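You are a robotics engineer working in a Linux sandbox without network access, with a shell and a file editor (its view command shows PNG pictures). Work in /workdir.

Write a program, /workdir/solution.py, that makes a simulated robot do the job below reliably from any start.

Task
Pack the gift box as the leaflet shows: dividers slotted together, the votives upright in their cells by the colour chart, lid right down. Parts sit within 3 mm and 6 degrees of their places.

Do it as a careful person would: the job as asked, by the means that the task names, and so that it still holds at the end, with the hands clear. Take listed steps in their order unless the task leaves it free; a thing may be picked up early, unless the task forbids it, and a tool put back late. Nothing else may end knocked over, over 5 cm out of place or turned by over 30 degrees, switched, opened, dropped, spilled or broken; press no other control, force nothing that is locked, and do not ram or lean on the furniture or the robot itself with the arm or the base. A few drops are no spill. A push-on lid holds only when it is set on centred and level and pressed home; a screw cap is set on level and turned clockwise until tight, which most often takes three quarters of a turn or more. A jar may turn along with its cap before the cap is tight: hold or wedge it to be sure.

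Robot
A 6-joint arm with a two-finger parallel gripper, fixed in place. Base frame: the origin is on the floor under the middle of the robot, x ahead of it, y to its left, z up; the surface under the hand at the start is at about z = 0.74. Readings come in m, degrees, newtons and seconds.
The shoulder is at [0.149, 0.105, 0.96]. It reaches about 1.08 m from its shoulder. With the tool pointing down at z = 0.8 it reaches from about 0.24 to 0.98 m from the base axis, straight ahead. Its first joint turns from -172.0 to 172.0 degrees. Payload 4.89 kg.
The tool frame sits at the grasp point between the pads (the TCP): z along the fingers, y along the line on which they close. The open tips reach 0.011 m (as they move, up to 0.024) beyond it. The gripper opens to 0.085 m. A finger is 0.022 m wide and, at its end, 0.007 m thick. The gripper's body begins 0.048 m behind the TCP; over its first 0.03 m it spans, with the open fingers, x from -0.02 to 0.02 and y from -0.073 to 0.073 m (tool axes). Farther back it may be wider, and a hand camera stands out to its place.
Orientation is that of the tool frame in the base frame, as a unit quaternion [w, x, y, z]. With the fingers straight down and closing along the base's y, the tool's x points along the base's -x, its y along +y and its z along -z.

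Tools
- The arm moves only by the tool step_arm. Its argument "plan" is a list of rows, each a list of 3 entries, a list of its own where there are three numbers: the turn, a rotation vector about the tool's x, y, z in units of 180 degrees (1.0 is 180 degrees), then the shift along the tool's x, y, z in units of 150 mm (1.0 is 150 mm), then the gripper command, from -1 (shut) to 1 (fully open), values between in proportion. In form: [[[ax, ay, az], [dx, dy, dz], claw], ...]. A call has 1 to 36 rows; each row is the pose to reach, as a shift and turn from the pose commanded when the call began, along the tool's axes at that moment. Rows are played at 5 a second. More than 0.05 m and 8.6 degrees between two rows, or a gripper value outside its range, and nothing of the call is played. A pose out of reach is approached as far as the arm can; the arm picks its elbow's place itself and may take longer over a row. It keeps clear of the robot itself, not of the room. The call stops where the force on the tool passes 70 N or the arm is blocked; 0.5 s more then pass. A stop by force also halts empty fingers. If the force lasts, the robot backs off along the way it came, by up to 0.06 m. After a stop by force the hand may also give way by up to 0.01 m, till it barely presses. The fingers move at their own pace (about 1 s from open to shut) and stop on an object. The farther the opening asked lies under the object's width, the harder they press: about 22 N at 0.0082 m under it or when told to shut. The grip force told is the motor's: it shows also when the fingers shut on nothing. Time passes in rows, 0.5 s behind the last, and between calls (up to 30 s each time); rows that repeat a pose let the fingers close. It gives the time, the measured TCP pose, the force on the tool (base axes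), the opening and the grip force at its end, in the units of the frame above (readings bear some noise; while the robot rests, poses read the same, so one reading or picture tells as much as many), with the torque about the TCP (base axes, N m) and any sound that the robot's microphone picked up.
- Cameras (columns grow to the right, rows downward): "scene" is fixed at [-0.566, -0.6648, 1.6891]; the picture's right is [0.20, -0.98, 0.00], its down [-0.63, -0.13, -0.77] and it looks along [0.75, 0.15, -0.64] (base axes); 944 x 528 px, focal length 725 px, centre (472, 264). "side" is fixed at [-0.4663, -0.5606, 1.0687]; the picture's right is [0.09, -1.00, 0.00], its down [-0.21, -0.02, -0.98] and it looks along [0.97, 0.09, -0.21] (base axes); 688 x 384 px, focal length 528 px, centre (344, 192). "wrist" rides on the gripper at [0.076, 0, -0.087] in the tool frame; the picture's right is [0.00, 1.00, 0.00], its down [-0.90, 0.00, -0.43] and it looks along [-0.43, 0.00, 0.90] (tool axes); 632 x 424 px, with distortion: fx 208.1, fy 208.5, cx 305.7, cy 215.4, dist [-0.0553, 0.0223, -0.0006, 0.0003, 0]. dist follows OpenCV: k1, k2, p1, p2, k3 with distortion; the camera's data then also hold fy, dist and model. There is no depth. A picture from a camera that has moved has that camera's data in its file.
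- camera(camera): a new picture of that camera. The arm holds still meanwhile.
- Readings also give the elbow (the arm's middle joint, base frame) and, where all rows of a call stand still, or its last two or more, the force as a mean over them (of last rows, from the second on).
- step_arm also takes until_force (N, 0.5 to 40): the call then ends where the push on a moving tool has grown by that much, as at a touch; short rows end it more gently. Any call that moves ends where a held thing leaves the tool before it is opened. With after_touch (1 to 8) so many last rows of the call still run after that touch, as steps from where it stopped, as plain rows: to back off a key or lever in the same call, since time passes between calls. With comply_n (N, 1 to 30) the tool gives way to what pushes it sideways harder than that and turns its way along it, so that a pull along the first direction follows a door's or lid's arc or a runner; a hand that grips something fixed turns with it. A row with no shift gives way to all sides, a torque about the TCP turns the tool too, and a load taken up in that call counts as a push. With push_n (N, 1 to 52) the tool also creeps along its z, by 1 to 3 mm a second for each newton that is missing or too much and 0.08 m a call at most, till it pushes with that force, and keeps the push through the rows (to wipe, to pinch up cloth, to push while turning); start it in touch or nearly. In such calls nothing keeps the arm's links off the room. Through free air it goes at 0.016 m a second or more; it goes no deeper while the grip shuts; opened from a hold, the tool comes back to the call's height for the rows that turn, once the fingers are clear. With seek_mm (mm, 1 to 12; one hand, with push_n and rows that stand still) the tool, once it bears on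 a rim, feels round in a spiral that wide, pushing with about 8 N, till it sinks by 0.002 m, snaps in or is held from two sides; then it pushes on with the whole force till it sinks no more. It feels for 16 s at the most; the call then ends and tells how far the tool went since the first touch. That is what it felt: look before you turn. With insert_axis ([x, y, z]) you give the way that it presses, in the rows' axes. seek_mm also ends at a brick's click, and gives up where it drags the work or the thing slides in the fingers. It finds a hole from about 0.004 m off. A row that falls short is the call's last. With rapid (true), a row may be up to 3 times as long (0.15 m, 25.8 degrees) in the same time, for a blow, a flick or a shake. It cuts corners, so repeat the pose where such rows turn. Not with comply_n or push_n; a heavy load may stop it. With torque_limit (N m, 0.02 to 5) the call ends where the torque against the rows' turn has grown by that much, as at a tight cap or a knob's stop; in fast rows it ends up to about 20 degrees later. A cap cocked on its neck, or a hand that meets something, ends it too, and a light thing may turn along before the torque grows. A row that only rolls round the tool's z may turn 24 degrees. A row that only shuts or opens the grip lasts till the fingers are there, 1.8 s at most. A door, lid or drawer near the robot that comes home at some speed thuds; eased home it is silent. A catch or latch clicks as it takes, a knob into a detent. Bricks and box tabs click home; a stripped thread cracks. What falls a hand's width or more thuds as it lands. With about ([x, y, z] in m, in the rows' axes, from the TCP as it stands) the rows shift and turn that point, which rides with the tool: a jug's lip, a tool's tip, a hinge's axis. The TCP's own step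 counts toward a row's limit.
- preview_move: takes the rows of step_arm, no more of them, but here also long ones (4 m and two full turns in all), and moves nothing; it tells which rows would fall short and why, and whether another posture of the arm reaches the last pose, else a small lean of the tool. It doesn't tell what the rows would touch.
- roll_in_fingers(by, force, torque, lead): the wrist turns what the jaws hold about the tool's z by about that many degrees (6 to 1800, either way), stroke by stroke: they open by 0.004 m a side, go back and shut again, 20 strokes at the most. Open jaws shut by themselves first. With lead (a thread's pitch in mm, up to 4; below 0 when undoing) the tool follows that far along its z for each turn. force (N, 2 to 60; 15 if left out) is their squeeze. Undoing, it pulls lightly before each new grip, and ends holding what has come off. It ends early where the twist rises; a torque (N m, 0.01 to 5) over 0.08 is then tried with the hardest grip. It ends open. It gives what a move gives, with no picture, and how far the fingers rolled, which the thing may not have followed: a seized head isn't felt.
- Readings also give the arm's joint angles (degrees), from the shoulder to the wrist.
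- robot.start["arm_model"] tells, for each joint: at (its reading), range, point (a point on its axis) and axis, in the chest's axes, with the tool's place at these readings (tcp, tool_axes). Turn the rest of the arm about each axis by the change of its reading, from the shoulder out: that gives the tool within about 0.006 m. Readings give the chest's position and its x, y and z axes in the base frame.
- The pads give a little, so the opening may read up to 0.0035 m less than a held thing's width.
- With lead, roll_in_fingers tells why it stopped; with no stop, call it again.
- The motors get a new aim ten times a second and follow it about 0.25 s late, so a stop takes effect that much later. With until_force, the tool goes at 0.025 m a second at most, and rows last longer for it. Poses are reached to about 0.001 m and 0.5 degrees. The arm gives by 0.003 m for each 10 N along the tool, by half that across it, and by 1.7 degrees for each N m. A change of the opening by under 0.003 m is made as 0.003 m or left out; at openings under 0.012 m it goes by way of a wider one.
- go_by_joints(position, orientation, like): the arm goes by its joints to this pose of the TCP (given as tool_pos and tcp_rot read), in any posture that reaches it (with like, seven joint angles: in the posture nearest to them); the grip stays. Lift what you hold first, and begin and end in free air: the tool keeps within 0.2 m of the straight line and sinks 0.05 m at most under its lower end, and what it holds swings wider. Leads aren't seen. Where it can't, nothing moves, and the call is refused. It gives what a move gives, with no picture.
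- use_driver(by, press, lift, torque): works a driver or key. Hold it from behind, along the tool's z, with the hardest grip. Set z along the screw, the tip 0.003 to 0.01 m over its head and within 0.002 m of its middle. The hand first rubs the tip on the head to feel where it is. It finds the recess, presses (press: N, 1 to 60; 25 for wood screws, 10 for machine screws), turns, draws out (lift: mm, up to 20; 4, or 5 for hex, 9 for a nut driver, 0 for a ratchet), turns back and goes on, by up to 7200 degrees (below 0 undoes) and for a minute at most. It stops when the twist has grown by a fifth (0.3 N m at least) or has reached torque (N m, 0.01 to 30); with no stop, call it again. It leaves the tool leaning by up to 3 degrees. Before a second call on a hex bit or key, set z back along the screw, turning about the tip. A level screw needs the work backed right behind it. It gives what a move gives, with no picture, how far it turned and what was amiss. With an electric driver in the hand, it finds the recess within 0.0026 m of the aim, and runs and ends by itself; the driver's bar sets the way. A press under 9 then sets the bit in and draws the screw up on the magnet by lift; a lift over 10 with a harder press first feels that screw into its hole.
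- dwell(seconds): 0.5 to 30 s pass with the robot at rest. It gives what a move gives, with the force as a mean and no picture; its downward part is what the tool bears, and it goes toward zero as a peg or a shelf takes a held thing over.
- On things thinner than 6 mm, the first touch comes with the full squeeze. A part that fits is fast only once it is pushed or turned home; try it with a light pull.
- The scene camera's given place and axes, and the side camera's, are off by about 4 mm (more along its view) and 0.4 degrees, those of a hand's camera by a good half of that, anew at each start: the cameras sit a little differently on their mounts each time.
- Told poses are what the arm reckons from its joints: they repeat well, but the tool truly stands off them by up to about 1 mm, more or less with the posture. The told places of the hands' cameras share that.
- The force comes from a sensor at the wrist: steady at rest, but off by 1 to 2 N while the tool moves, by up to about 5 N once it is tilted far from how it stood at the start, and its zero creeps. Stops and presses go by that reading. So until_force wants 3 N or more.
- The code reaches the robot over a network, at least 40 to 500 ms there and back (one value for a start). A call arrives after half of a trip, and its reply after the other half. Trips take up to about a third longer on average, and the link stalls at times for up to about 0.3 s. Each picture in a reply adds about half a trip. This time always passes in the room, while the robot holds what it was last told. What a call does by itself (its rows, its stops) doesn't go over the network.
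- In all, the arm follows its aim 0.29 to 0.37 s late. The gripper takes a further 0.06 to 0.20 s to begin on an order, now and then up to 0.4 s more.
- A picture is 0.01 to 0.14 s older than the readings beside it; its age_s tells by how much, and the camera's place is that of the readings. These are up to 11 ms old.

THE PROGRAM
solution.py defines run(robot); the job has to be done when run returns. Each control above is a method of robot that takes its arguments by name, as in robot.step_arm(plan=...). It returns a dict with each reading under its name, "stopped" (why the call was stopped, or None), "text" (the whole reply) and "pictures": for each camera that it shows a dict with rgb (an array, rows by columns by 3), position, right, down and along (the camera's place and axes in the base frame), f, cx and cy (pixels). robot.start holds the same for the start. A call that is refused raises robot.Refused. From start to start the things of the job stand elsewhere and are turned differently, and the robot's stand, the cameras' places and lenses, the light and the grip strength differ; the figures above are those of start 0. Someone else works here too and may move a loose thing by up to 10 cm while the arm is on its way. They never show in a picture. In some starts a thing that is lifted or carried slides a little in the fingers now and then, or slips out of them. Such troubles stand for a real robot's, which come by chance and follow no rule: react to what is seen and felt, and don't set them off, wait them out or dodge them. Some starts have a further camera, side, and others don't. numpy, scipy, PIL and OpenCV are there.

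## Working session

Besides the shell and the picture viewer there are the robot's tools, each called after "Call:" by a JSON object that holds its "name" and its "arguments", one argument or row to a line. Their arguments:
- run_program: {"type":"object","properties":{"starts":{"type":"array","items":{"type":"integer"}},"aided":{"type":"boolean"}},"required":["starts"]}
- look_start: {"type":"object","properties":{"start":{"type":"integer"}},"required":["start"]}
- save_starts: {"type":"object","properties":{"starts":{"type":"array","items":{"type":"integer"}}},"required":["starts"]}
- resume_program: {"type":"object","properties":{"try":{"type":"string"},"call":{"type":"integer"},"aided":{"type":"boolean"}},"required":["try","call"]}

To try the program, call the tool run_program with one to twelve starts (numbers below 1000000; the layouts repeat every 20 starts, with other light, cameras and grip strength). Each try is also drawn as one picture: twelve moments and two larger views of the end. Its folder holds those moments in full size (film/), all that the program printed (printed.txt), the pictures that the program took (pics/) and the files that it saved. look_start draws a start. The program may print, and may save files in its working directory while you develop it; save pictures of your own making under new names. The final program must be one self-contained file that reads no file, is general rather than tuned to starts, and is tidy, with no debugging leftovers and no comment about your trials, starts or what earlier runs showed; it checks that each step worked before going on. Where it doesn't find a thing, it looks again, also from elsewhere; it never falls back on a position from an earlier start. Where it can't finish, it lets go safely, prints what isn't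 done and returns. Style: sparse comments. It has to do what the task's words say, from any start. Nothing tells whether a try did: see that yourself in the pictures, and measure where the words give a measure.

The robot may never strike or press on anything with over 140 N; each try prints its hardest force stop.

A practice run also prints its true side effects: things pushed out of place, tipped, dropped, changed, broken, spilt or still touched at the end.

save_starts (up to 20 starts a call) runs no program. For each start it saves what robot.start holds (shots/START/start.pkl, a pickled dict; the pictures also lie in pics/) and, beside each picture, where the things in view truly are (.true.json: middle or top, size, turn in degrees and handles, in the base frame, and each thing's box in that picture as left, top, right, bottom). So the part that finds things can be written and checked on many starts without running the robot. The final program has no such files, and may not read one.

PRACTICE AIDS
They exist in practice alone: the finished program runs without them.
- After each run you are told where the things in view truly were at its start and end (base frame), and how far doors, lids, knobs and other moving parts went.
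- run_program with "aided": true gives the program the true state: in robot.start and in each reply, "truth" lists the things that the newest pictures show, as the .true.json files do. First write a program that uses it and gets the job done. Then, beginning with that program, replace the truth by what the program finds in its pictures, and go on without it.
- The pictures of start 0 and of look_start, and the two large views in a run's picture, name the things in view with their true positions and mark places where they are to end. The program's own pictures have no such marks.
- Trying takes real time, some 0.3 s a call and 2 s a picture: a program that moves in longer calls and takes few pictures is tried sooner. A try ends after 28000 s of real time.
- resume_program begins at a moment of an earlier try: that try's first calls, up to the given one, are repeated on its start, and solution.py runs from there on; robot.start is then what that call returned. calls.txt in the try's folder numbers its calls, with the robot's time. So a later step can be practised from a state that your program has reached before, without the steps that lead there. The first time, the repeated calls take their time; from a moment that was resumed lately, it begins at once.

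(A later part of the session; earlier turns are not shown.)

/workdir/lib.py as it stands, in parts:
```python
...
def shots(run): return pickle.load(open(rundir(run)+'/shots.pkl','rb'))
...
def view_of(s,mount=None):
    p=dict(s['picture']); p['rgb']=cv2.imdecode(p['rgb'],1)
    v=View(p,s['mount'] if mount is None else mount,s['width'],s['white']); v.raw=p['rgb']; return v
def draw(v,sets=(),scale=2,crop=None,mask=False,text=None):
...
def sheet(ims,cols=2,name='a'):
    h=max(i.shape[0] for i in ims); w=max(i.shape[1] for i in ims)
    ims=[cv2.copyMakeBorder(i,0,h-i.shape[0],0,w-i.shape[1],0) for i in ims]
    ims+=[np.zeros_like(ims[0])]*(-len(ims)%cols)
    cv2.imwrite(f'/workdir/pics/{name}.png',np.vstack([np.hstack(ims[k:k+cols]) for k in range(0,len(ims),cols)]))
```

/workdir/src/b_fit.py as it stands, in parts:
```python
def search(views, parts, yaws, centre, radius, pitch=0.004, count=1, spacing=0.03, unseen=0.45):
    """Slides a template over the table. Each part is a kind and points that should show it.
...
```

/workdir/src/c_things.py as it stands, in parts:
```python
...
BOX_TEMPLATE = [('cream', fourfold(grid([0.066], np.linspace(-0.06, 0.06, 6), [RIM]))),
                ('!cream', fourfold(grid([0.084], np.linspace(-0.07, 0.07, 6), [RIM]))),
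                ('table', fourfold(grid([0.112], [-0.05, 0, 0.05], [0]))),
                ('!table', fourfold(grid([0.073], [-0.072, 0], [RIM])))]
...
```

View /workdir/pics/a.png

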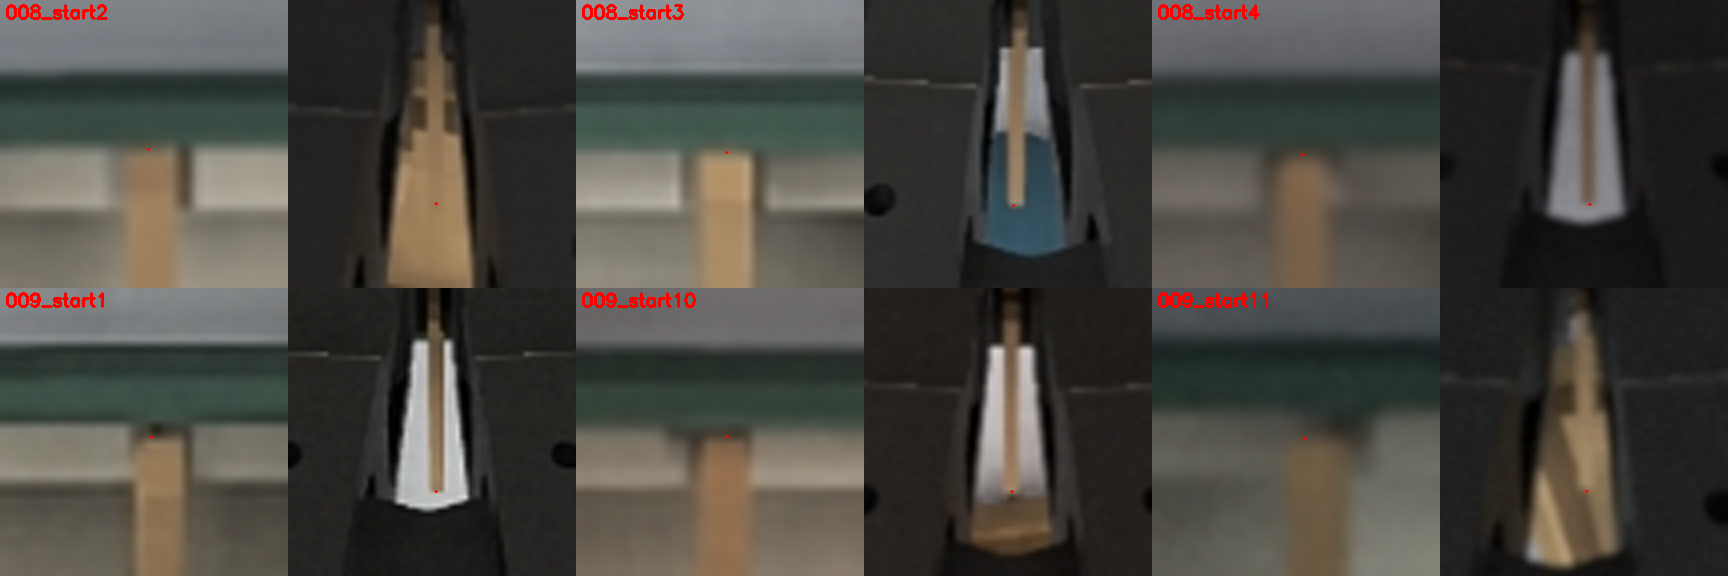

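```bash
cd /workdir && grep -h calibrated runs/008_start[234]/log.txt | cut -c1-150; grep -E 'play|touched|seated|box' runs/008_start4/log.txt | grep -B3 -A8 'touched.*2[89]\.' | cut -c1-170 | head -30
```

```text
calibrated [ 1.32 -2.74  4.45] [ 0.1  -0.07 -0.01] (0.5173,-0.3071,0.7404) yaw 42.70 tilt 0.0 [1. 1. 1. 1.] #6 [truth-est [ 0.7  0.1 -0.4] yaw 0.3 til
calibrated [-2.1  -0.16 -0.28] [-0.06  0.01 -0.04] (0.4525,-0.3110,0.7403) yaw 45.03 tilt 0.0 [1.   1.   1.   0.97] #6 [truth-est [-0.5  0.  -0.3] yaw
calibrated [ 0.56  1.12 -5.8 ] [ 0.04 -0.12  0.02] (0.4341,-0.2967,0.7401) yaw 54.90 tilt 0.0 [1.   1.   0.99 1.  ] #6 [truth-est [-0.1 -0.3 -0.1] yaw
   play 9 {} 42.7 (0.4539,-0.3104,0.8233) yaw 54.92 tilt 179.9 miss [ 0.3  0.3 -0.7] 0.14 [-0.2, -0.3, 0.0] 0.0024 
  box 1.0 shift [-0.2 -0.1 -0. ] -0.01 #11 [truth-est [ 0.1 -0.3 -0.1] yaw 0.1 tilt 0]
   play 7 {'until_force': 6} 44.6 (0.4537,-0.3109,0.8107) yaw 54.92 tilt 179.9 miss [ 0.3 -0.1 32.7] 0.2 [-0.1, -0.2, -0.8] 0.0024 stopped in row 3: the force on the tool
  touched [ 0.3 -0.1 28.7] [-0.1, -0.2, -0.8]
   play 5 {'push_n': 6, 'insert_axis': [-0.0009226541618007166, 0.001775258658388798, 0.999997998580994]} 46.4 (0.4538,-0.3113,0.8001) yaw 54.92 tilt 179.9 miss [  0.1  -
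   play 5 {'push_n': 6, 'insert_axis': [-0.0009226541618007167, 0.0017752586583887975, 0.9999979985809938]} 48.1 (0.4537,-0.3111,0.7905) yaw 54.92 tilt 179.9 miss [-0.1  
   play 5 {'push_n': 6, 'insert_axis': [-0.0009226541618007167, 0.0017752586583887975, 0.9999979985809938]} 49.8 (0.4536,-0.3110,0.7822) yaw 54.92 tilt 179.9 miss [-0.1  
   play 5 {'push_n': 6, 'insert_axis': [-0.0009226541618007167, 0.0017752586583887975, 0.9999979985809938]} 51.5 (0.4537,-0.3112,0.7822) yaw 54.92 tilt 179.9 miss [ 0.1 -
  seated [ 0.3 -0.4  0.2] [-0.7, 0.7, 6.0]
   play 2 {} 53.5 (0.4537,-0.3111,0.7822) yaw 54.92 tilt 179.9 miss [0.  0.1 0. ] 0.0 [-0.3, 0.0, 0.1] 0.016 
   play 4 {} 55.0 (0.4536,-0.3106,0.8303) yaw 54.92 tilt 179.9 miss [ 0.2  0.2 -1.7] 0.07 [-0.1, 0.2, -0.2] 0.016 
  box 1.0 shift [ 0.6 -0.3 -0.1] 0.03 #12 [truth-est [-0.5  0.1  0. ] yaw 0.1 tilt 0]
--
   play 9 {} 68.0 (0.4148,-0.2838,0.8235) yaw 54.92 tilt 179.7 miss [-0.2 -0.2 -0.2] 0.27 [0.0, -0.1, 0.1] 0.0024 
  box 1.0 shift [-0.1 -0.1 -0. ] 0.02 #16 [truth-est [-0.4  0.2  0. ] yaw 0.1 tilt 0]
   play 7 {'until_force': 6} 69.9 (0.4152,-0.2833,0.8107) yaw 54.92 tilt 179.9 miss [ 0.3  0.4 33. ] 0.16 [-0.3, 0.1, 0.0] 0.0024 stopped in row 3: the force on the tool 
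  touched [ 0.3  0.4 29. ] [-0.3, 0.1, 0.0]
   play 5 {'push_n': 6, 'insert_axis': [-0.0009226541618007165, 0.0017752586583887975, 0.9999979985809939]} 71.6 (0.4151,-0.2838,0.8005) yaw 54.92 tilt 179.9 miss [ -0.1 
   play 5 {'push_n': 6, 'insert_axis': [-0.0009226541618007167, 0.0017752586583887975, 0.9999979985809938]} 73.4 (0.4152,-0.2835,0.7913) yaw 54.92 tilt 179.9 miss [ 0.1  
   play 5 {'push_n': 6, 'insert_axis': [-0.0009226541618007167, 0.0017752586583887975, 0.9999979985809938]} 75.1 (0.4152,-0.2836,0.7823) yaw 54.92 tilt 179.9 miss [ 0.  -
   play 5 {'push_n': 6, 'insert_axis': [-0.0009226541618007167, 0.0017752586583887975, 0.9999979985809938]} 76.9 (0.4153,-0.2837,0.7823) yaw 54.92 tilt 179.9 miss [ 0.1 -
  seated [0.4 0.  0.6] [-0.9, 0.9, 5.6]
   play 2 {} 78.8 (0.4153,-0.2837,0.7823) yaw 54.92 tilt 179.9 miss [0. 0. 0.] 0.16 [-0.1, -0.2, 0.0] 0.016 
   play 4 {} 80.4 (0.4146,-0.2833,0.8294) yaw 54.92 tilt 179.7 miss [-0.3  0.4 -2.3] 0.28 [-0.1, 0.1, -0.7] 0.016 
  box 1.0 shift [ 0.4 -0.5 -0. ] -0.03 #17 [truth-est [ 0.2 -0.3  0. ] yaw 0.1 tilt 0]
```

```bash
cd /workdir && cp -r src src_v1 && cat > t13.py <<'EOF'
from lib import *
# does the box template survive a filled box?  how well do top-only votive fits work?
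for d in sorted(glob.glob('runs/009_*')):
    S=pickle.load(open(d+'/shots.pkl','rb'))
    if len(S)<70: continue
    o=[]
    for k in (13,28,29,43,59,69,73):
        v=view_of(S[k]); t=[t for s in S[:k+1] for t in s['truth'] if t['name']=='gift box'][-1]
        r=search([v],BOX_TEMPLATE,range(0,90,6),t['centre'][:2],.2,pitch=.005,count=2,spacing=.06)
        o.append(f"{r[0][0]:.2f}/{r[1][0]:.2f} {1e3*np.linalg.norm(r[0][1][:2,3]-t['centre'][:2]):.0f}")
    print(d[5:],*o,sep=' | ')
S=shots('9.8'); ims=[]
for k in (29,73):
    v=view_of(S[k]); pal=np.uint8([[200,200,200],[200,240,255],[200,170,255],[60,120,0],[40,90,160],[150,100,255],[200,120,0],[0,220,255],[0,0,0]])
    ims+=[draw(v,scale=1,mask=True),pal[v.kinds]]
sheet(ims,4)
EOF
python3 t13.py
```

```text
009_start1 | 0.32/0.14 0 | 0.27/0.14 0 | 0.16/0.11 7 | 0.14/0.14 141 | 0.07/0.07 187 | 0.07/0.07 262 | 0.12/0.10 7
009_start10 | 0.33/0.16 7 | 0.26/0.13 16 | 0.25/0.14 0 | 0.21/0.11 7 | 0.08/0.08 215 | 0.07/0.07 202 | 0.13/0.13 5
009_start11 | 0.31/0.16 0 | 0.23/0.15 5 | 0.16/0.14 5 | 0.21/0.10 7 | 0.10/0.10 139 | 0.08/0.07 204 | 0.13/0.12 7
009_start6 | 0.34/0.16 0 | 0.23/0.14 22 | 0.21/0.15 5 | 0.14/0.12 7 | 0.09/0.08 204 | 0.08/0.07 175 | 0.12/0.10 10
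009_start7 | 0.36/0.18 0 | 0.23/0.13 21 | 0.25/0.14 5 | 0.18/0.10 5 | 0.08/0.08 184 | 0.08/0.07 193 | 0.12/0.10 7
009_start8 | 0.31/0.13 5 | 0.24/0.13 11 | 0.22/0.12 0 | 0.14/0.13 10 | 0.08/0.08 210 | 0.08/0.07 219 | 0.10/0.09 11
009_start9 | 0.34/0.19 0 | 0.25/0.15 0 | 0.19/0.12 5 | 0.14/0.11 7 | 0.08/0.08 205 | 0.07/0.07 200 | 0.12/0.09 7
```

```bash
cd /workdir && ls && wc -l src/*.py && cat build.py && cat src/a_view.py src/b_fit.py
```

```text
build.py
dump.py
lib.py
lib2.py
moves.py
pics
runs
shots
show.py
slides.py
solution.py
src
src_v1
start0
t1.py
t10.py
t11.py
t12.py
t13.py
t2.py
t3.py
t4.py
t5.py
t6.py
t7.py
t8.py
t9.py
vis.py
  194 src/a_view.py
  126 src/b_fit.py
  158 src/c_things.py
  134 src/d_hand.py
  310 src/e_job.py
   51 src/z_debug.py
  973 total
import sys,glob,re
final=len(sys.argv)>1 and sys.argv[1]=='final'
text=''.join(open(f).read() for f in sorted(glob.glob('/workdir/src/*.py')) if not (final and 'z_debug' in f))
if final: text=''.join(l for l in text.splitlines(True) if not l.rstrip().endswith('#D'))
compile(text,'solution.py','exec')
open('/workdir/solution.py','w').write(text); print(len(text.splitlines()),'lines')
"""Packs the votive gift box: dividers, votives by the colour chart, lid."""
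import cv2
import numpy as np
from scipy import ndimage
from scipy.spatial.transform import Rotation

TABLE = 0.74
DOWN = np.diag([-1.0, 1.0, -1.0])
UP = np.array([0.0, 0.0, 1.0])
CAMERA_AT = np.array([0.0757, 0.0, -0.0872])
CAMERA_AXES = np.array([[0, 1, 0], [-0.90254, 0, -0.4306], [-0.4306, 0, 0.90254]]).T

# log(red / green) and log(blue / green), relative to the table top
HUES = {'table': (0.0, 0.0), 'cream': (0.04, -0.11), 'ribbon': (0.15, -0.07),
        'green': (-0.25, -0.11), 'brown': (0.23, -0.35), 'pink': (0.46, 0.0),
        'blue': (-0.36, 0.13), 'yellow': (0.24, -0.70)}
KINDS = list(HUES) + ['dark']
COLOURS = ('pink', 'blue', 'yellow')
CHANNELS = {'light': (1 / 3, 1 / 3, 1 / 3), 'shade': (-1 / 3, -1 / 3, -1 / 3),
            'brown': (1, 0, -1), 'pink': (1, -0.7, -0.3), 'blue': (-1, 0.3, 0.7),
            'yellow': (0.3, 0.7, -1), 'red': (1, 0, 0), 'unred': (-1, 0, 0)}


def turn(axis, degrees):
    return Rotation.from_euler(axis, degrees, degrees=True).as_matrix()


def frame(position=(0, 0, 0), axes=np.eye(3)):
    result = np.eye(4)
    result[:3, :3], result[:3, 3] = axes, position
    return result


def level(x, y, z, yaw=0.0):
    return frame((x, y, z), turn('z', yaw))


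def nudge(step):
    return frame(step[:3], Rotation.from_rotvec(step[3:6]).as_matrix())


def carry(pose, points):
    return np.asarray(points, float) @ pose[:3, :3].T + pose[:3, 3]


def inverse(pose):
    return np.linalg.inv(pose)


def wrap(angle, period=360.0):
    return (angle + period / 2) % period - period / 2


def heading(vector):
    return np.degrees(np.arctan2(vector[1], vector[0]))


def yaw_of(pose):
    return heading(pose[:3, 0])


def tilt_of(pose):
    return np.degrees(np.arccos(np.clip(pose[2, 2], -1, 1)))


def apart(a, b):
    return np.linalg.norm(a[:2, 3] - b[:2, 3])


def unit(vectors):
    return vectors / np.maximum(np.linalg.norm(vectors, axis=-1, keepdims=True), 1e-12)


def grid(xs, ys, zs):
    return np.stack(np.meshgrid(xs, ys, zs, indexing='ij'), -1).reshape(-1, 3).astype(float)


def ring(radius, z, count):
    angles = np.arange(count) * 2 * np.pi / count
    return np.c_[radius * np.cos(angles), radius * np.sin(angles), np.full(count, z)]


def fourfold(points):
    return np.vstack([np.asarray(points, float) @ turn('z', 90 * k).T for k in range(4)])


def tip_length(opening):
    return 0.0237 - 0.0127 * (opening / 0.085) ** 2.5


class View:
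    """A picture with its camera's geometry and its pixels sorted by colour."""

    def __init__(self, picture, mount=np.eye(4), opening=None, white=None):
        self.focal = np.array([picture['f'], picture.get('fy', picture['f'])])
        self.centre = np.array([picture['cx'], picture['cy']]) - 0.5
        self.lens = np.array(picture.get('dist', np.zeros(5)), float)
        u, _, vt = np.linalg.svd(np.array([picture[k] for k in ('right', 'down', 'along')], float).T)
        self.told = frame(picture['position'], u @ vt)
        self.pose = self.told @ mount
        self.tool = self.told @ inverse(frame(CAMERA_AT, CAMERA_AXES))
        raw = np.asarray(picture['rgb'], np.float32)[..., :3]
        self.white = self.neutral(raw) if white is None else white
        self.rgb = raw / np.float32(self.white)
        self.hidden = np.zeros(raw.shape[:2], np.uint8)
        if opening is not None:
            self.hide_hand(opening)
        self.kinds = self.classify()
        self.cache = {}

    @staticmethod
    def neutral(raw):
        """The colour cast, taken from the bluest large grey area: the table top."""
        logs = np.log(cv2.blur(raw, (5, 5))[::3, ::3].reshape(-1, 3) + 4)
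        hue = logs[:, [0, 2]] - logs[:, [1]]
        hue = hue[(logs[:, 1] > np.median(logs[:, 1]) - 0.3) & (np.abs(hue) < 0.17).all(1)]
        if len(hue) < 100:
            return np.ones(3)
        blueness = hue[:, 1] - hue[:, 0]
        red, blue = np.median(hue[blueness >= np.percentile(blueness, 85)], 0)
        return np.exp([red, 0.0, blue])

    def classify(self):
        smooth = cv2.GaussianBlur(self.rgb, (0, 0), 0.8) + 4
        red, blue = np.log(smooth[..., 0] / smooth[..., 1]), np.log(smooth[..., 2] / smooth[..., 1])
        kinds = np.argmin([(red - u) ** 2 + (blue - v) ** 2 for u, v in HUES.values()], 0)
        dark = (kinds < 3) & (smooth[..., 1] < 0.36 * np.percentile(smooth[::4, ::4, 1], 90))
        return np.where(dark, KINDS.index('dark'), kinds).astype(np.uint8)

    def hide_hand(self, opening):
        half, tip = opening / 2, tip_length(opening) + 0.001
        pad = (0.012, [(half - 0.001, tip), (half + 0.009, tip), (half + 0.016, tip - 0.02),
                       (half - 0.001, tip - 0.04), (half + 0.016, tip - 0.04)])
        link = (0.02, [(half + 0.001, tip - 0.042), (half + 0.02, tip - 0.04), (half + 0.036, tip - 0.055),
                       (0.076, -0.07), (0.02, -0.09), (half / 2, -0.06)])
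        palm = (0.03, [(0, -0.06), (0.04, -0.06), (0.04, -0.09), (0, -0.09)])
        for side in (1, -1):
            for depth, outline in (pad, link, palm):
                self.hide(carry(self.tool, [(x, side * y, z) for x in (-depth, depth) for y, z in outline]))
        self.hidden[:6] = 1
        self.hidden = cv2.dilate(self.hidden, np.ones((5, 5), np.uint8))

    def outline(self, points):
        """The mask of a convex body."""
        mask = np.zeros_like(self.hidden)
        corners = np.round(self.project(points)).astype(np.int32)
        return cv2.fillConvexPoly(mask, cv2.convexHull(corners), 1)

    def hide(self, points):
        self.hidden |= self.outline(points)

    def plain(self, points, pose=None):
        """Image coordinates at unit focal length, before the lens distorts them."""
        pose = self.pose if pose is None else pose
        local = (np.asarray(points) - pose[:3, 3]) @ pose[:3, :3]
        return np.clip(local[..., :2] / np.maximum(local[..., 2:], 1e-4), -2.5, 2.5)

    def project(self, points, pose=None):
        xy = self.plain(points, pose)
        x, y = xy[..., 0], xy[..., 1]
        k1, k2, p1, p2, k3 = self.lens
        r = x * x + y * y
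        gain = 1 + r * (k1 + r * (k2 + r * k3))
        bent = np.stack([x * gain + 2 * p1 * x * y + p2 * (r + 2 * x * x),
                         y * gain + p1 * (r + 2 * y * y) + 2 * p2 * x * y], -1)
        return bent * self.focal + self.centre

    def read(self, image, pixels, outside=0.0):
        pixels = np.asarray(pixels, np.float32)
        flat = pixels.reshape(len(pixels), -1, 2)
        values = cv2.remap(image, flat, None, cv2.INTER_LINEAR,
                           borderMode=cv2.BORDER_CONSTANT, borderValue=outside)
        return values.reshape(pixels.shape[:-1])

    def layer(self, name):
        """A 0..1 map of kinds joined by '|'; a leading '!' inverts it."""
        if name not in self.cache:
            wanted = [KINDS.index(kind) for kind in name.lstrip('!').split('|')]
            self.cache[name] = (np.isin(self.kinds, wanted) != name.startswith('!')).astype(np.float32)
        return self.cache[name]

    def channel(self, name):
        if ('channel', name) not in self.cache:
            self.cache['channel', name] = self.rgb @ np.float32(CHANNELS[name])
        return self.cache['channel', name]

    def open_at(self, pixels):
        return self.read(np.float32(self.hidden == 0), pixels) > 0.99

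    def share(self, name, points):
        """The share of the visible points that show this kind; NaN if few are visible."""
        pixels = self.project(points)
        seen = self.open_at(pixels)
        return float(self.read(self.layer(name), pixels)[seen].mean()) if seen.mean() > 0.25 else np.nan


def search(views, parts, yaws, centre, radius, pitch=0.004, count=1, spacing=0.03, unseen=0.45):
    """Slides a template over the table. Each part is a kind and points that should show it.

    Returns the best (score, pose) pairs; the score is the product of the parts' shares.
    """
    margin = int(max(np.linalg.norm(points[:, :2], axis=1).max() for _, points in parts) / pitch) + 2
    size = 2 * int(radius / pitch) + 1
    steps = (np.arange(size + 2 * margin) - margin - size // 2) * pitch
    planes, maps = {}, {}

    def plan(kind, z):
        if z not in planes:
            points = grid(centre[0] + steps, centre[1] + steps, [TABLE + z]).reshape(len(steps), -1, 3)
            pixels = [view.project(points) for view in views]
            planes[z] = [(view, at, view.open_at(at)) for view, at in zip(views, pixels)]
        if (kind, z) not in maps:
            total = sum(view.read(view.layer(kind), at) * seen for view, at, seen in planes[z])
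            number = sum(np.float32(seen) for _, _, seen in planes[z])
            maps[kind, z] = np.where(number > 0, total / np.maximum(number, 1), np.float32(unseen))
        return maps[kind, z]

    best, best_yaw = np.zeros((size, size), np.float32), np.zeros((size, size))
    for yaw in yaws:
        score = np.ones_like(best)
        for kind, points in parts:
            total = np.zeros_like(best)
            shifts = np.round((points @ turn('z', yaw).T)[:, :2] / pitch).astype(int) + margin
            for (i, j), z in zip(shifts, points[:, 2]):
                total += plan(kind, round(z, 4))[i:i + size, j:j + size]
            score *= total / len(points)
        score = cv2.GaussianBlur(score, (0, 0), 0.7)
        best_yaw[score > best] = yaw
        best = np.maximum(best, score)
    found = []
    offsets = steps[margin:-margin]
    for _ in range(count):
        i, j = np.unravel_index(best.argmax(), best.shape)
        found.append((float(best[i, j]), level(centre[0] + offsets[i], centre[1] + offsets[j], TABLE, best_yaw[i, j])))
        best[np.hypot(offsets[:, None] - offsets[i], offsets[None] - offsets[j]) < spacing] = 0
    return found


class Edges:
    """Points on a body's edges, in its own frame. The channel rises towards `bright`."""

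    def __init__(self, points, along, bright, channel):
        self.points = np.asarray(points, float).reshape(-1, 3)
        self.along = np.broadcast_to(np.asarray(along, float), self.points.shape)
        self.bright = np.broadcast_to(np.asarray(bright, float), self.points.shape)
        self.channel = channel

    def where(self, keep):
        return Edges(self.points[keep], self.along[keep], self.bright[keep], self.channel)


def silhouette(view, pose, corners, channel, gap=3.0):
    """The outline of a convex body as this view sees it."""
    flat = view.plain(carry(pose, corners)) * view.focal
    hull = cv2.convexHull(np.float32(flat), returnPoints=False)[:, 0]
    first, second = hull, np.roll(hull, -1)
    lengths = np.linalg.norm(flat[second] - flat[first], axis=1)
    ends = np.cumsum(lengths)
    marks = np.arange(gap / 2, max(ends[-1], gap), max(gap, ends[-1] / 300))
    side = np.minimum(np.searchsorted(ends, marks), len(ends) - 1)
    along = corners[second[side]] - corners[first[side]]
    points = corners[second[side]] - along * ((ends[side] - marks) / np.maximum(lengths[side], 1e-6))[:, None]
    return Edges(points, unit(along), unit(corners.mean(0) - points), channel)


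def trace(view, pose, edges, reach):
    """Finds each edge point in the picture: body points, found pixels, normals, which were found."""
    world = carry(pose, edges.points)
    pixels = view.project(world)
    tangent = unit(view.project(world + 1e-4 * edges.along @ pose[:3, :3].T) - pixels)
    normal = tangent[:, ::-1] * (1, -1)
    towards = view.project(world + 1e-4 * edges.bright @ pose[:3, :3].T) - pixels
    normal = normal * np.sign((towards * normal).sum(1))[:, None]
    seen = view.open_at((pixels[:, None] + np.array([-2, 2])[:, None] * normal[:, None])).all(1)
    if not seen.any():
        return np.zeros((0, 3)), np.zeros((0, 2)), np.zeros((0, 2)), np.zeros(0, bool)
    pixels, normal, tangent = pixels[seen], normal[seen], tangent[seen]
    offsets = np.arange(-reach - 2, reach + 2.01, 0.5)
    comb = (pixels[:, None, None] + offsets[:, None, None] * normal[:, None, None]
            + np.array([-1, 0, 1])[:, None] * tangent[:, None, None])
    profile = view.read(view.channel(edges.channel), comb).mean(2)
    slope = 2 * ndimage.gaussian_filter1d(profile, 1.2, axis=1, order=1)[:, 3:-3]
    offsets = offsets[3:-3]
    rows, k = np.arange(len(slope)), slope[:, 1:-1].argmax(1) + 1
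    before, top, after = slope[rows, k - 1], slope[rows, k], slope[rows, k + 1]
    shift = offsets[k] + 0.5 * np.clip((before - after) / np.minimum(2 * (before - 2 * top + after), -1e-6), -1, 1)
    found = (top >= before) & (top >= after) & (top > 3.0)
    return edges.points[seen], pixels + shift[:, None] * normal, normal, found


def settle(residuals, start, spread, scale):
    """Robust Gauss-Newton; `spread` says how far each unknown may be expected to stray from 0."""
    values, spread = np.array(start, float), np.asarray(spread, float)
    free = np.flatnonzero(spread)
    for _ in range(5):
        misses = residuals(values)
        slopes = np.array([(residuals(values + 1e-6 * np.eye(len(values))[k]) - misses) / 1e-6 for k in free]).T
        weighted = slopes.T / (1 + (misses / scale) ** 2)
        prior = 1 / spread[free] ** 2
        values[free] -= np.linalg.solve(weighted @ slopes + np.diag(prior), weighted @ misses + prior * values[free])
    return values


def fit(views, model, pose, spread, reaches=(6, 3, 2)):
    """Fits a body's pose to its edges. Returns it with the share of edge points that agree."""
    step = np.zeros(6)
    for reach in reaches:
        now = pose @ nudge(step)
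        traced = [(view,) + trace(view, now, edges, reach) for view in views for edges in model(view, now)]
        traced = [item for item in traced if len(item[1])]
        if sum(item[4].sum() for item in traced) < 8:
            return pose, 0.0

        def residuals(values):
            moved = pose @ nudge(values)
            return np.concatenate([((view.project(carry(moved, points)) - pixels) * normal).sum(1)[found]
                                   for view, points, pixels, normal, found in traced])

        step = settle(residuals, step, spread, max(0.5, reach / 4))
    return pose @ nudge(step), float((np.abs(residuals(step)) < 1).sum() / sum(len(item[1]) for item in traced))
```

```bash
cd /workdir && cat src/c_things.py src/d_hand.py
```

```text
# Every body's frame lies in the middle of its foot, z up.
RIM, FLOOR, GROOVE, CELL = 0.0378, 0.0076, 0.0238, 0.0477
CARD_HEIGHT, CARD_FOOT, RACK_SLOTS = 0.030, 0.012, (-0.06, -0.02, 0.02, 0.06)
VOTIVE_HEIGHT, LID_HEIGHT = 0.0497, 0.0625
CARD = np.vstack([grid([-0.0738, 0.0738], [-0.00135, 0.00135], [0.002, 0.028]),
                  grid([-0.0718, 0.0718], [-0.00135, 0.00135], [0, CARD_HEIGHT])])
VOTIVE = np.vstack([ring(0.0175, 0, 48), ring(0.0192, 0.0475, 48), ring(0.0172, VOTIVE_HEIGHT, 48)])
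VOTIVE_CORE = np.vstack([ring(0.013, z, 8) for z in (0.008, 0.028, 0.048)])
LID = grid([-0.081, 0.081], [-0.081, 0.081], [0, LID_HEIGHT])
BOX = grid([-0.081, 0.081], [-0.081, 0.081], [0, RIM])
RACK = np.vstack([grid([-0.06, 0.06], [-0.08, 0.08], [0, 0.008]), grid([-0.056, 0.056], [-0.08, 0.08], [0.022])])
ON_TABLE = (0.02, 0.02, 0.001, 0, 0, 0.2)
WOOD = 'brown|yellow'


def board(across, up):
    """Points on the sloping face of the leaflet or the chart, seen from the front."""
    return grid(across, up, [0]) @ turn('x', 62).T


DISCS = board([-0.039, 0, 0.039], [0.107, 0.068, 0.029]).reshape(3, 3, 3).transpose(1, 0, 2)
BOX_TEMPLATE = [('cream', fourfold(grid([0.066], np.linspace(-0.06, 0.06, 6), [RIM]))),
                ('!cream', fourfold(grid([0.084], np.linspace(-0.07, 0.07, 6), [RIM]))),
                ('table', fourfold(grid([0.112], [-0.05, 0, 0.05], [0]))),
                ('!table', fourfold(grid([0.073], [-0.072, 0], [RIM])))]
LID_TEMPLATE = [('green', fourfold(grid([0.017, 0.045, 0.074], [0.017, 0.045, 0.074], [LID_HEIGHT]))),
                ('ribbon', fourfold(grid([0.03, 0.05, 0.07], [-0.003, 0.003], [LID_HEIGHT])))]
RACK_TEMPLATE = [(WOOD, grid([-0.054, 0.054], np.linspace(-0.074, 0.074, 7), [0.012])),
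                 (WOOD, grid(np.linspace(-0.054, 0.054, 5), [-0.074, 0, 0.074], [0.012])),
                 ('!' + WOOD, grid([-0.068, 0.068], [-0.078, -0.04, 0, 0.04, 0.078], [0.012])),
                 ('!' + WOOD, grid(np.linspace(-0.05, 0.05, 5), [-0.09, 0.09], [0.012]))]
CHART_TEMPLATE = [('pink|blue|yellow', DISCS.reshape(-1, 3)),
                  ('cream', board([-0.0195, 0.0195], [0.0485, 0.0875])),
                  ('cream', np.vstack([board([-0.064, 0.064], [0.029, 0.068, 0.107]), board([-0.04, 0, 0.04], [0.14])]))]
LEAFLET_TEMPLATE = [('cream', board(np.linspace(-0.2, 0.2, 12), [0.012])),
                    ('cream', board([-0.2, 0.2], [0.012, 0.06, 0.12])),
                    ('table', grid(np.linspace(-0.2, 0.2, 12), [-0.012], [0])),
                    ('table', board([-0.225], [0.0, 0.012])), ('table', board([0.225], [0.0, 0.012])),
                    ('green', board([0.09, 0.125], [0.025, 0.065]))]
SOLIDS = {'votive': np.vstack([ring(0.0192, z, 12) for z in (0.01, 0.03, 0.05)]),
          'box': fourfold(grid([0.079], np.linspace(-0.079, 0.079, 12), [0.015, RIM])),
          'lid': np.vstack([fourfold(grid([0.081], np.linspace(-0.081, 0.081, 12), [0, 0.03, LID_HEIGHT])),
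                            ring(0.0125, 0.084, 6)]),
          'rack': grid(np.linspace(-0.06, 0.06, 9), np.linspace(-0.08, 0.08, 11), [0.022]),
          'card': grid(np.linspace(-0.074, 0.074, 11), [0], [0, CARD_HEIGHT]),
          'chart': board(np.linspace(-0.07, 0.07, 9), np.linspace(0, 0.157, 9)),
          'leaflet': board(np.linspace(-0.21, 0.21, 22), np.linspace(0, 0.3, 16))}


def votive_template(colour):
    return [(colour, ring(0.014, 0.048, 8)), (shaded(colour), ring(0.012, 0.028, 6)),
            (shaded(colour), ring(0.011, 0.008, 6))]


def shaded(colour):
    return WOOD if colour == 'yellow' else colour


def box_edges(view, pose):
    spots = np.arange(-0.068, 0.069, 0.003)
    eye = inverse(pose) @ view.pose[:, 3]
    edges = []
    for offset, facing, ys in ((0.075, -1, spots[np.abs(np.abs(spots) - GROOVE) > 0.005]), (0.078, 1, spots)):
        points = fourfold(grid([offset], ys, [RIM]))
        outward = fourfold(np.tile([1, 0, 0], (len(ys), 1)))
        side = Edges(points, np.cross(UP, outward), facing * outward, 'light')
        edges.append(side if facing < 0 else side.where((unit(eye[:3] - points) * outward).sum(1) < -0.15))
    return edges


def lid_edges(view, pose):
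    spots = np.arange(0.028, 0.078, 0.003)
    ribbons = [Edges(fourfold(grid(spots, [side * 0.0093], [LID_HEIGHT])), fourfold(np.tile([1, 0, 0], (len(spots), 1))),
                     fourfold(np.tile([0, -side, 0], (len(spots), 1))), 'red') for side in (1, -1)]
    return ribbons + [silhouette(view, pose, LID, 'unred', 5)]


def rack_edges(view, pose):
    return [silhouette(view, pose, RACK, 'brown')]


def card_edges(view, pose):
    return [silhouette(view, pose, CARD, 'brown', 1)]


def card_end_edges(view, pose):
    """The ends of a divider, which stand out from the rack."""
    edges = silhouette(view, pose, CARD, 'brown', 1)
    rack = view.outline(carry(pose @ level(0, 0, -CARD_FOOT), RACK * (1.04, 2, 1)))
    return [edges.where(view.read(np.float32(rack), view.project(carry(pose, edges.points))) < 0.1)]


def votive_edges(colour):
    def model(view, pose):
        edges = silhouette(view, pose, VOTIVE, colour, 2)
        if not len(edges.points):
            return []
        pixels = view.project(carry(pose, edges.points))
        beyond = pixels + 5 * unit(pixels - pixels.mean(0))
        alone = view.read(view.layer(colour), beyond) < 0.5
        return [edges.where(alone) if alone.mean() > 0.6 else edges]
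    return model


def calibrate(views, box):
    """Fits the hand camera's true place on its mount, and the box, to several views of the box."""
    values = np.zeros(12)
    spread = (0.005,) * 3 + (0.008,) * 3 + (0.02, 0.02, 0.0007, 0, 0, 0.2)
    for reach in (9, 6, 4, 3, 2, 2):
        traced = []
        for view in views:
            view.pose, now = view.told @ nudge(values[:6]), box @ nudge(values[6:])
            seen, _ = fit([view], box_edges, now, (0.02, 0.02, 0.01, 0, 0, 0.2), (reach, reach / 2, 2))
            traced += [(view,) + trace(view, seen, edges, 2) for edges in box_edges(view, seen)]

        def residuals(guess):
            mount, pose = nudge(guess[:6]), box @ nudge(guess[6:])
            return np.concatenate([((view.project(carry(pose, points), view.told @ mount) - pixels) * normal).sum(1)[found]
                                   for view, points, pixels, normal, found in traced]) / 3

        values = settle(residuals, values, spread, max(0.15, (reach - 2) / 3))
    mount, box = nudge(values[:6]), box @ nudge(values[6:])
    agreement = []
    for view in views:
        view.pose = view.told @ mount
        seen, share = fit([view], box_edges, box, ON_TABLE, (2,))
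        agreement.append(share if apart(seen, box) < 0.001 else 0.0)
    return mount, box, agreement


def read_chart(views, chart):
    """The chart's colours, top row first, or None if they aren't plain to see."""
    patch = ring(0.007, 0, 6) @ turn('x', 62).T
    pattern = []
    for disc in DISCS.reshape(-1, 3):
        shares = np.array([[view.share(colour, carry(chart, disc + patch)) for colour in COLOURS] for view in views])
        shares = shares[np.isfinite(shares).all(1)]
        if not len(shares) or shares.mean(0).max() < 0.7:
            return None
        pattern.append(COLOURS[shares.mean(0).argmax()])
    return pattern if all(pattern.count(colour) == 3 for colour in COLOURS) else None


def notch_depth(view, card):
    """How much the top edge of a divider darkens where its slots would open."""
    dips = []
    for x in (-GROOVE, GROOVE):
        xs = x + np.arange(-0.012, 0.0121, 0.0005)
        pixels = view.project(carry(card, grid(xs, np.linspace(-0.002, 0.002, 9), [CARD_HEIGHT]))).reshape(len(xs), 9, 2)
        if view.open_at(pixels).all():
            strip = view.read(view.channel('light'), pixels)
            flanks = np.abs(xs - x) > 0.006
            line = strip[:, strip[flanks].mean(0).argmax()]
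            trend = np.polyval(np.polyfit(xs[flanks], line[flanks], 1), xs)
            dips.append(np.abs(line / trend - 1)[np.abs(xs - x) < 0.003].mean())
    return dips


class Stuck(Exception):
    """The job can't go on."""


def pointing_down(position, yaw, lean=0.0):
    """A pose of the hand; at a yaw equal to its bearing the camera is on the robot's side."""
    return frame(position, turn('z', yaw) @ DOWN @ turn('y', -lean))


def facing(pose):
    return heading(pose[:3, 1]) - 90


def twist(pose):
    """How far the wrist is turned from the middle of its range."""
    return wrap(facing(pose) - heading(pose[:3, 3]) + 12)


def raised(pose, height):
    return frame((0, 0, height)) @ pose


def at_height(pose, z):
    return raised(pose, z - pose[2, 3])


def between(a, b, share):
    spin = Rotation.from_matrix(a[:3, :3].T @ b[:3, :3]).as_rotvec()
    return frame(a[:3, 3] + share * (b[:3, 3] - a[:3, 3]), a[:3, :3] @ Rotation.from_rotvec(share * spin).as_matrix())


def angle_between(a, b):
    return np.degrees(Rotation.from_matrix(a[:3, :3].T @ b[:3, :3]).magnitude())


def waypoints(stops, stride):
    """Poses along straight legs, at most a stride apart, closer at the start and the end."""
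    legs = [max(np.linalg.norm(b[:3, 3] - a[:3, 3]) / stride, angle_between(a, b) / 8, 1e-6)
            for a, b in zip(stops, stops[1:])]
    ends = np.cumsum(legs)
    count = int(ends[-1] + 2.6) if ends[-1] > 0.4 else 1
    steps = np.minimum(1, 0.4 * np.minimum(np.arange(count) + 1, count - np.arange(count)))
    marks = np.cumsum(steps) / steps.sum() * ends[-1]
    chosen = np.minimum(np.searchsorted(ends, marks), len(legs) - 1)
    return [between(stops[k], stops[k + 1], 1 - (ends[k] - mark) / legs[k]) for k, mark in zip(chosen, marks)]


def clearance(pose, opening, points, load=None):
    """The least distance from these points to the hand and to what it holds."""
    local = carry(inverse(pose), points)
    half, tip = opening / 2, tip_length(opening)
    blocks = [((-0.011, half, tip - 0.02), (0.011, half + 0.011, tip)),
              ((-0.011, half, tip - 0.045), (0.011, half + 0.017, tip - 0.02)),
              ((-0.02, 0, -0.09), (0.02, max(half + 0.034, 0.056), tip - 0.045)),
              ((-0.06, 0, -0.35), (0.05, 0.05, -0.085)),
              ((0.04, 0, -0.14), (0.112, 0.028, -0.075))]
    gaps = [(np.c_[local[:, 0], np.abs(local[:, 1]), local[:, 2]], low, high) for low, high in blocks]
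    if load is not None:
        held, body = load
        gaps.append((carry(inverse(held), local), body.min(0), body.max(0)))
    return min(np.linalg.norm(np.maximum(np.maximum(low - at, at - high), 0), axis=1).min() for at, low, high in gaps)


class Hand:
    """The arm with its gripper and its camera."""

    def __init__(self, robot):
        self.robot, self.reading = robot, robot.start
        self.aim, self.unsure = self.pose, True
        self.opening, self.mount, self.white = 0.085, np.eye(4), None

    @property
    def pose(self):
        w, x, y, z = self.reading['tcp_rot']
        return frame(self.reading['tool_pos'], Rotation.from_quat([x, y, z, w]).as_matrix())

    @property
    def width(self):
        return self.reading['gripper_width']

    def rows(self, poses):
        steps = [inverse(self.aim) @ pose for pose in poses]
        return [[(Rotation.from_matrix(step[:3, :3]).as_rotvec() / np.pi).tolist(), (step[:3, 3] / 0.15).tolist(),
                 float(np.clip(self.opening / 0.0425 - 1, -1, 1))] for step in steps]

    def play(self, poses, **options):
        """One call of the arm. Rows count from the commanded pose, which is tracked here."""
        start = self.aim
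        self.reading = self.robot.step_arm(plan=self.rows(poses), **options)
        stopped = self.reading['stopped']
        trust = 1.0 if stopped or self.unsure else min(1.0, 0.35 + 3 * np.linalg.norm(poses[-1][:3, 3] - start[:3, 3]))
        log('   play', len(poses), options, self.reading['t'], ps(self.pose), 'miss', np.round((self.pose - poses[-1])[:3, 3] * 1e3, 1), round(angle_between(self.pose, poses[-1]), 2), self.reading['contact_force'], self.width, (stopped or '')[:70], level=2)  #D
        note(self)  #D
        self.aim, self.unsure = between(poses[-1], self.pose, trust), bool(stopped)
        return not stopped

    def move(self, *stops, stride=0.04, **options):
        """Goes through the stops. False if the arm was stopped on the way."""
        poses = waypoints((self.aim,) + stops, stride) + [stops[-1]]
        calls = -(-len(poses) // 22)
        size = -(-len(poses) // calls)
        return all(self.play(poses[k:k + size], **options) for k in range(0, len(poses), size))

    def feel(self, goal, force=4.0):
        """Goes slowly to the goal. False if it touched something first."""
        return self.move(goal, stride=0.01, until_force=force)

    def press(self, force):
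        """Pushes straight down with this force, for as long as the tool sinks."""
        for _ in range(4):
            height = self.pose[2, 3]
            self.play([self.aim] * 5, push_n=force, insert_axis=(-self.aim[2, :3]).tolist())
            self.aim, self.unsure = self.pose, True
            log('   pressed', np.round((self.pose[2, 3] - height) * 1e3, 1), self.reading['contact_force'])  #D
            if self.pose[2, 3] > height - 0.001:
                break

    def set_fingers(self, opening):
        self.opening = opening
        self.play([self.aim] * 2)

    def reaches(self, pose):
        reply = self.robot.preview_move(plan=self.rows([pose]))
        log('   preview', reply['text'], level=2)  #D
        return 'every row is in reach' in reply['text']

    def look(self):
        reply = self.robot.camera(camera='wrist')
        view = View(reply['pictures']['wrist'], self.mount, self.width, self.white)
        self.white = view.white
        keep(reply, view, self)  #D
        return view
```

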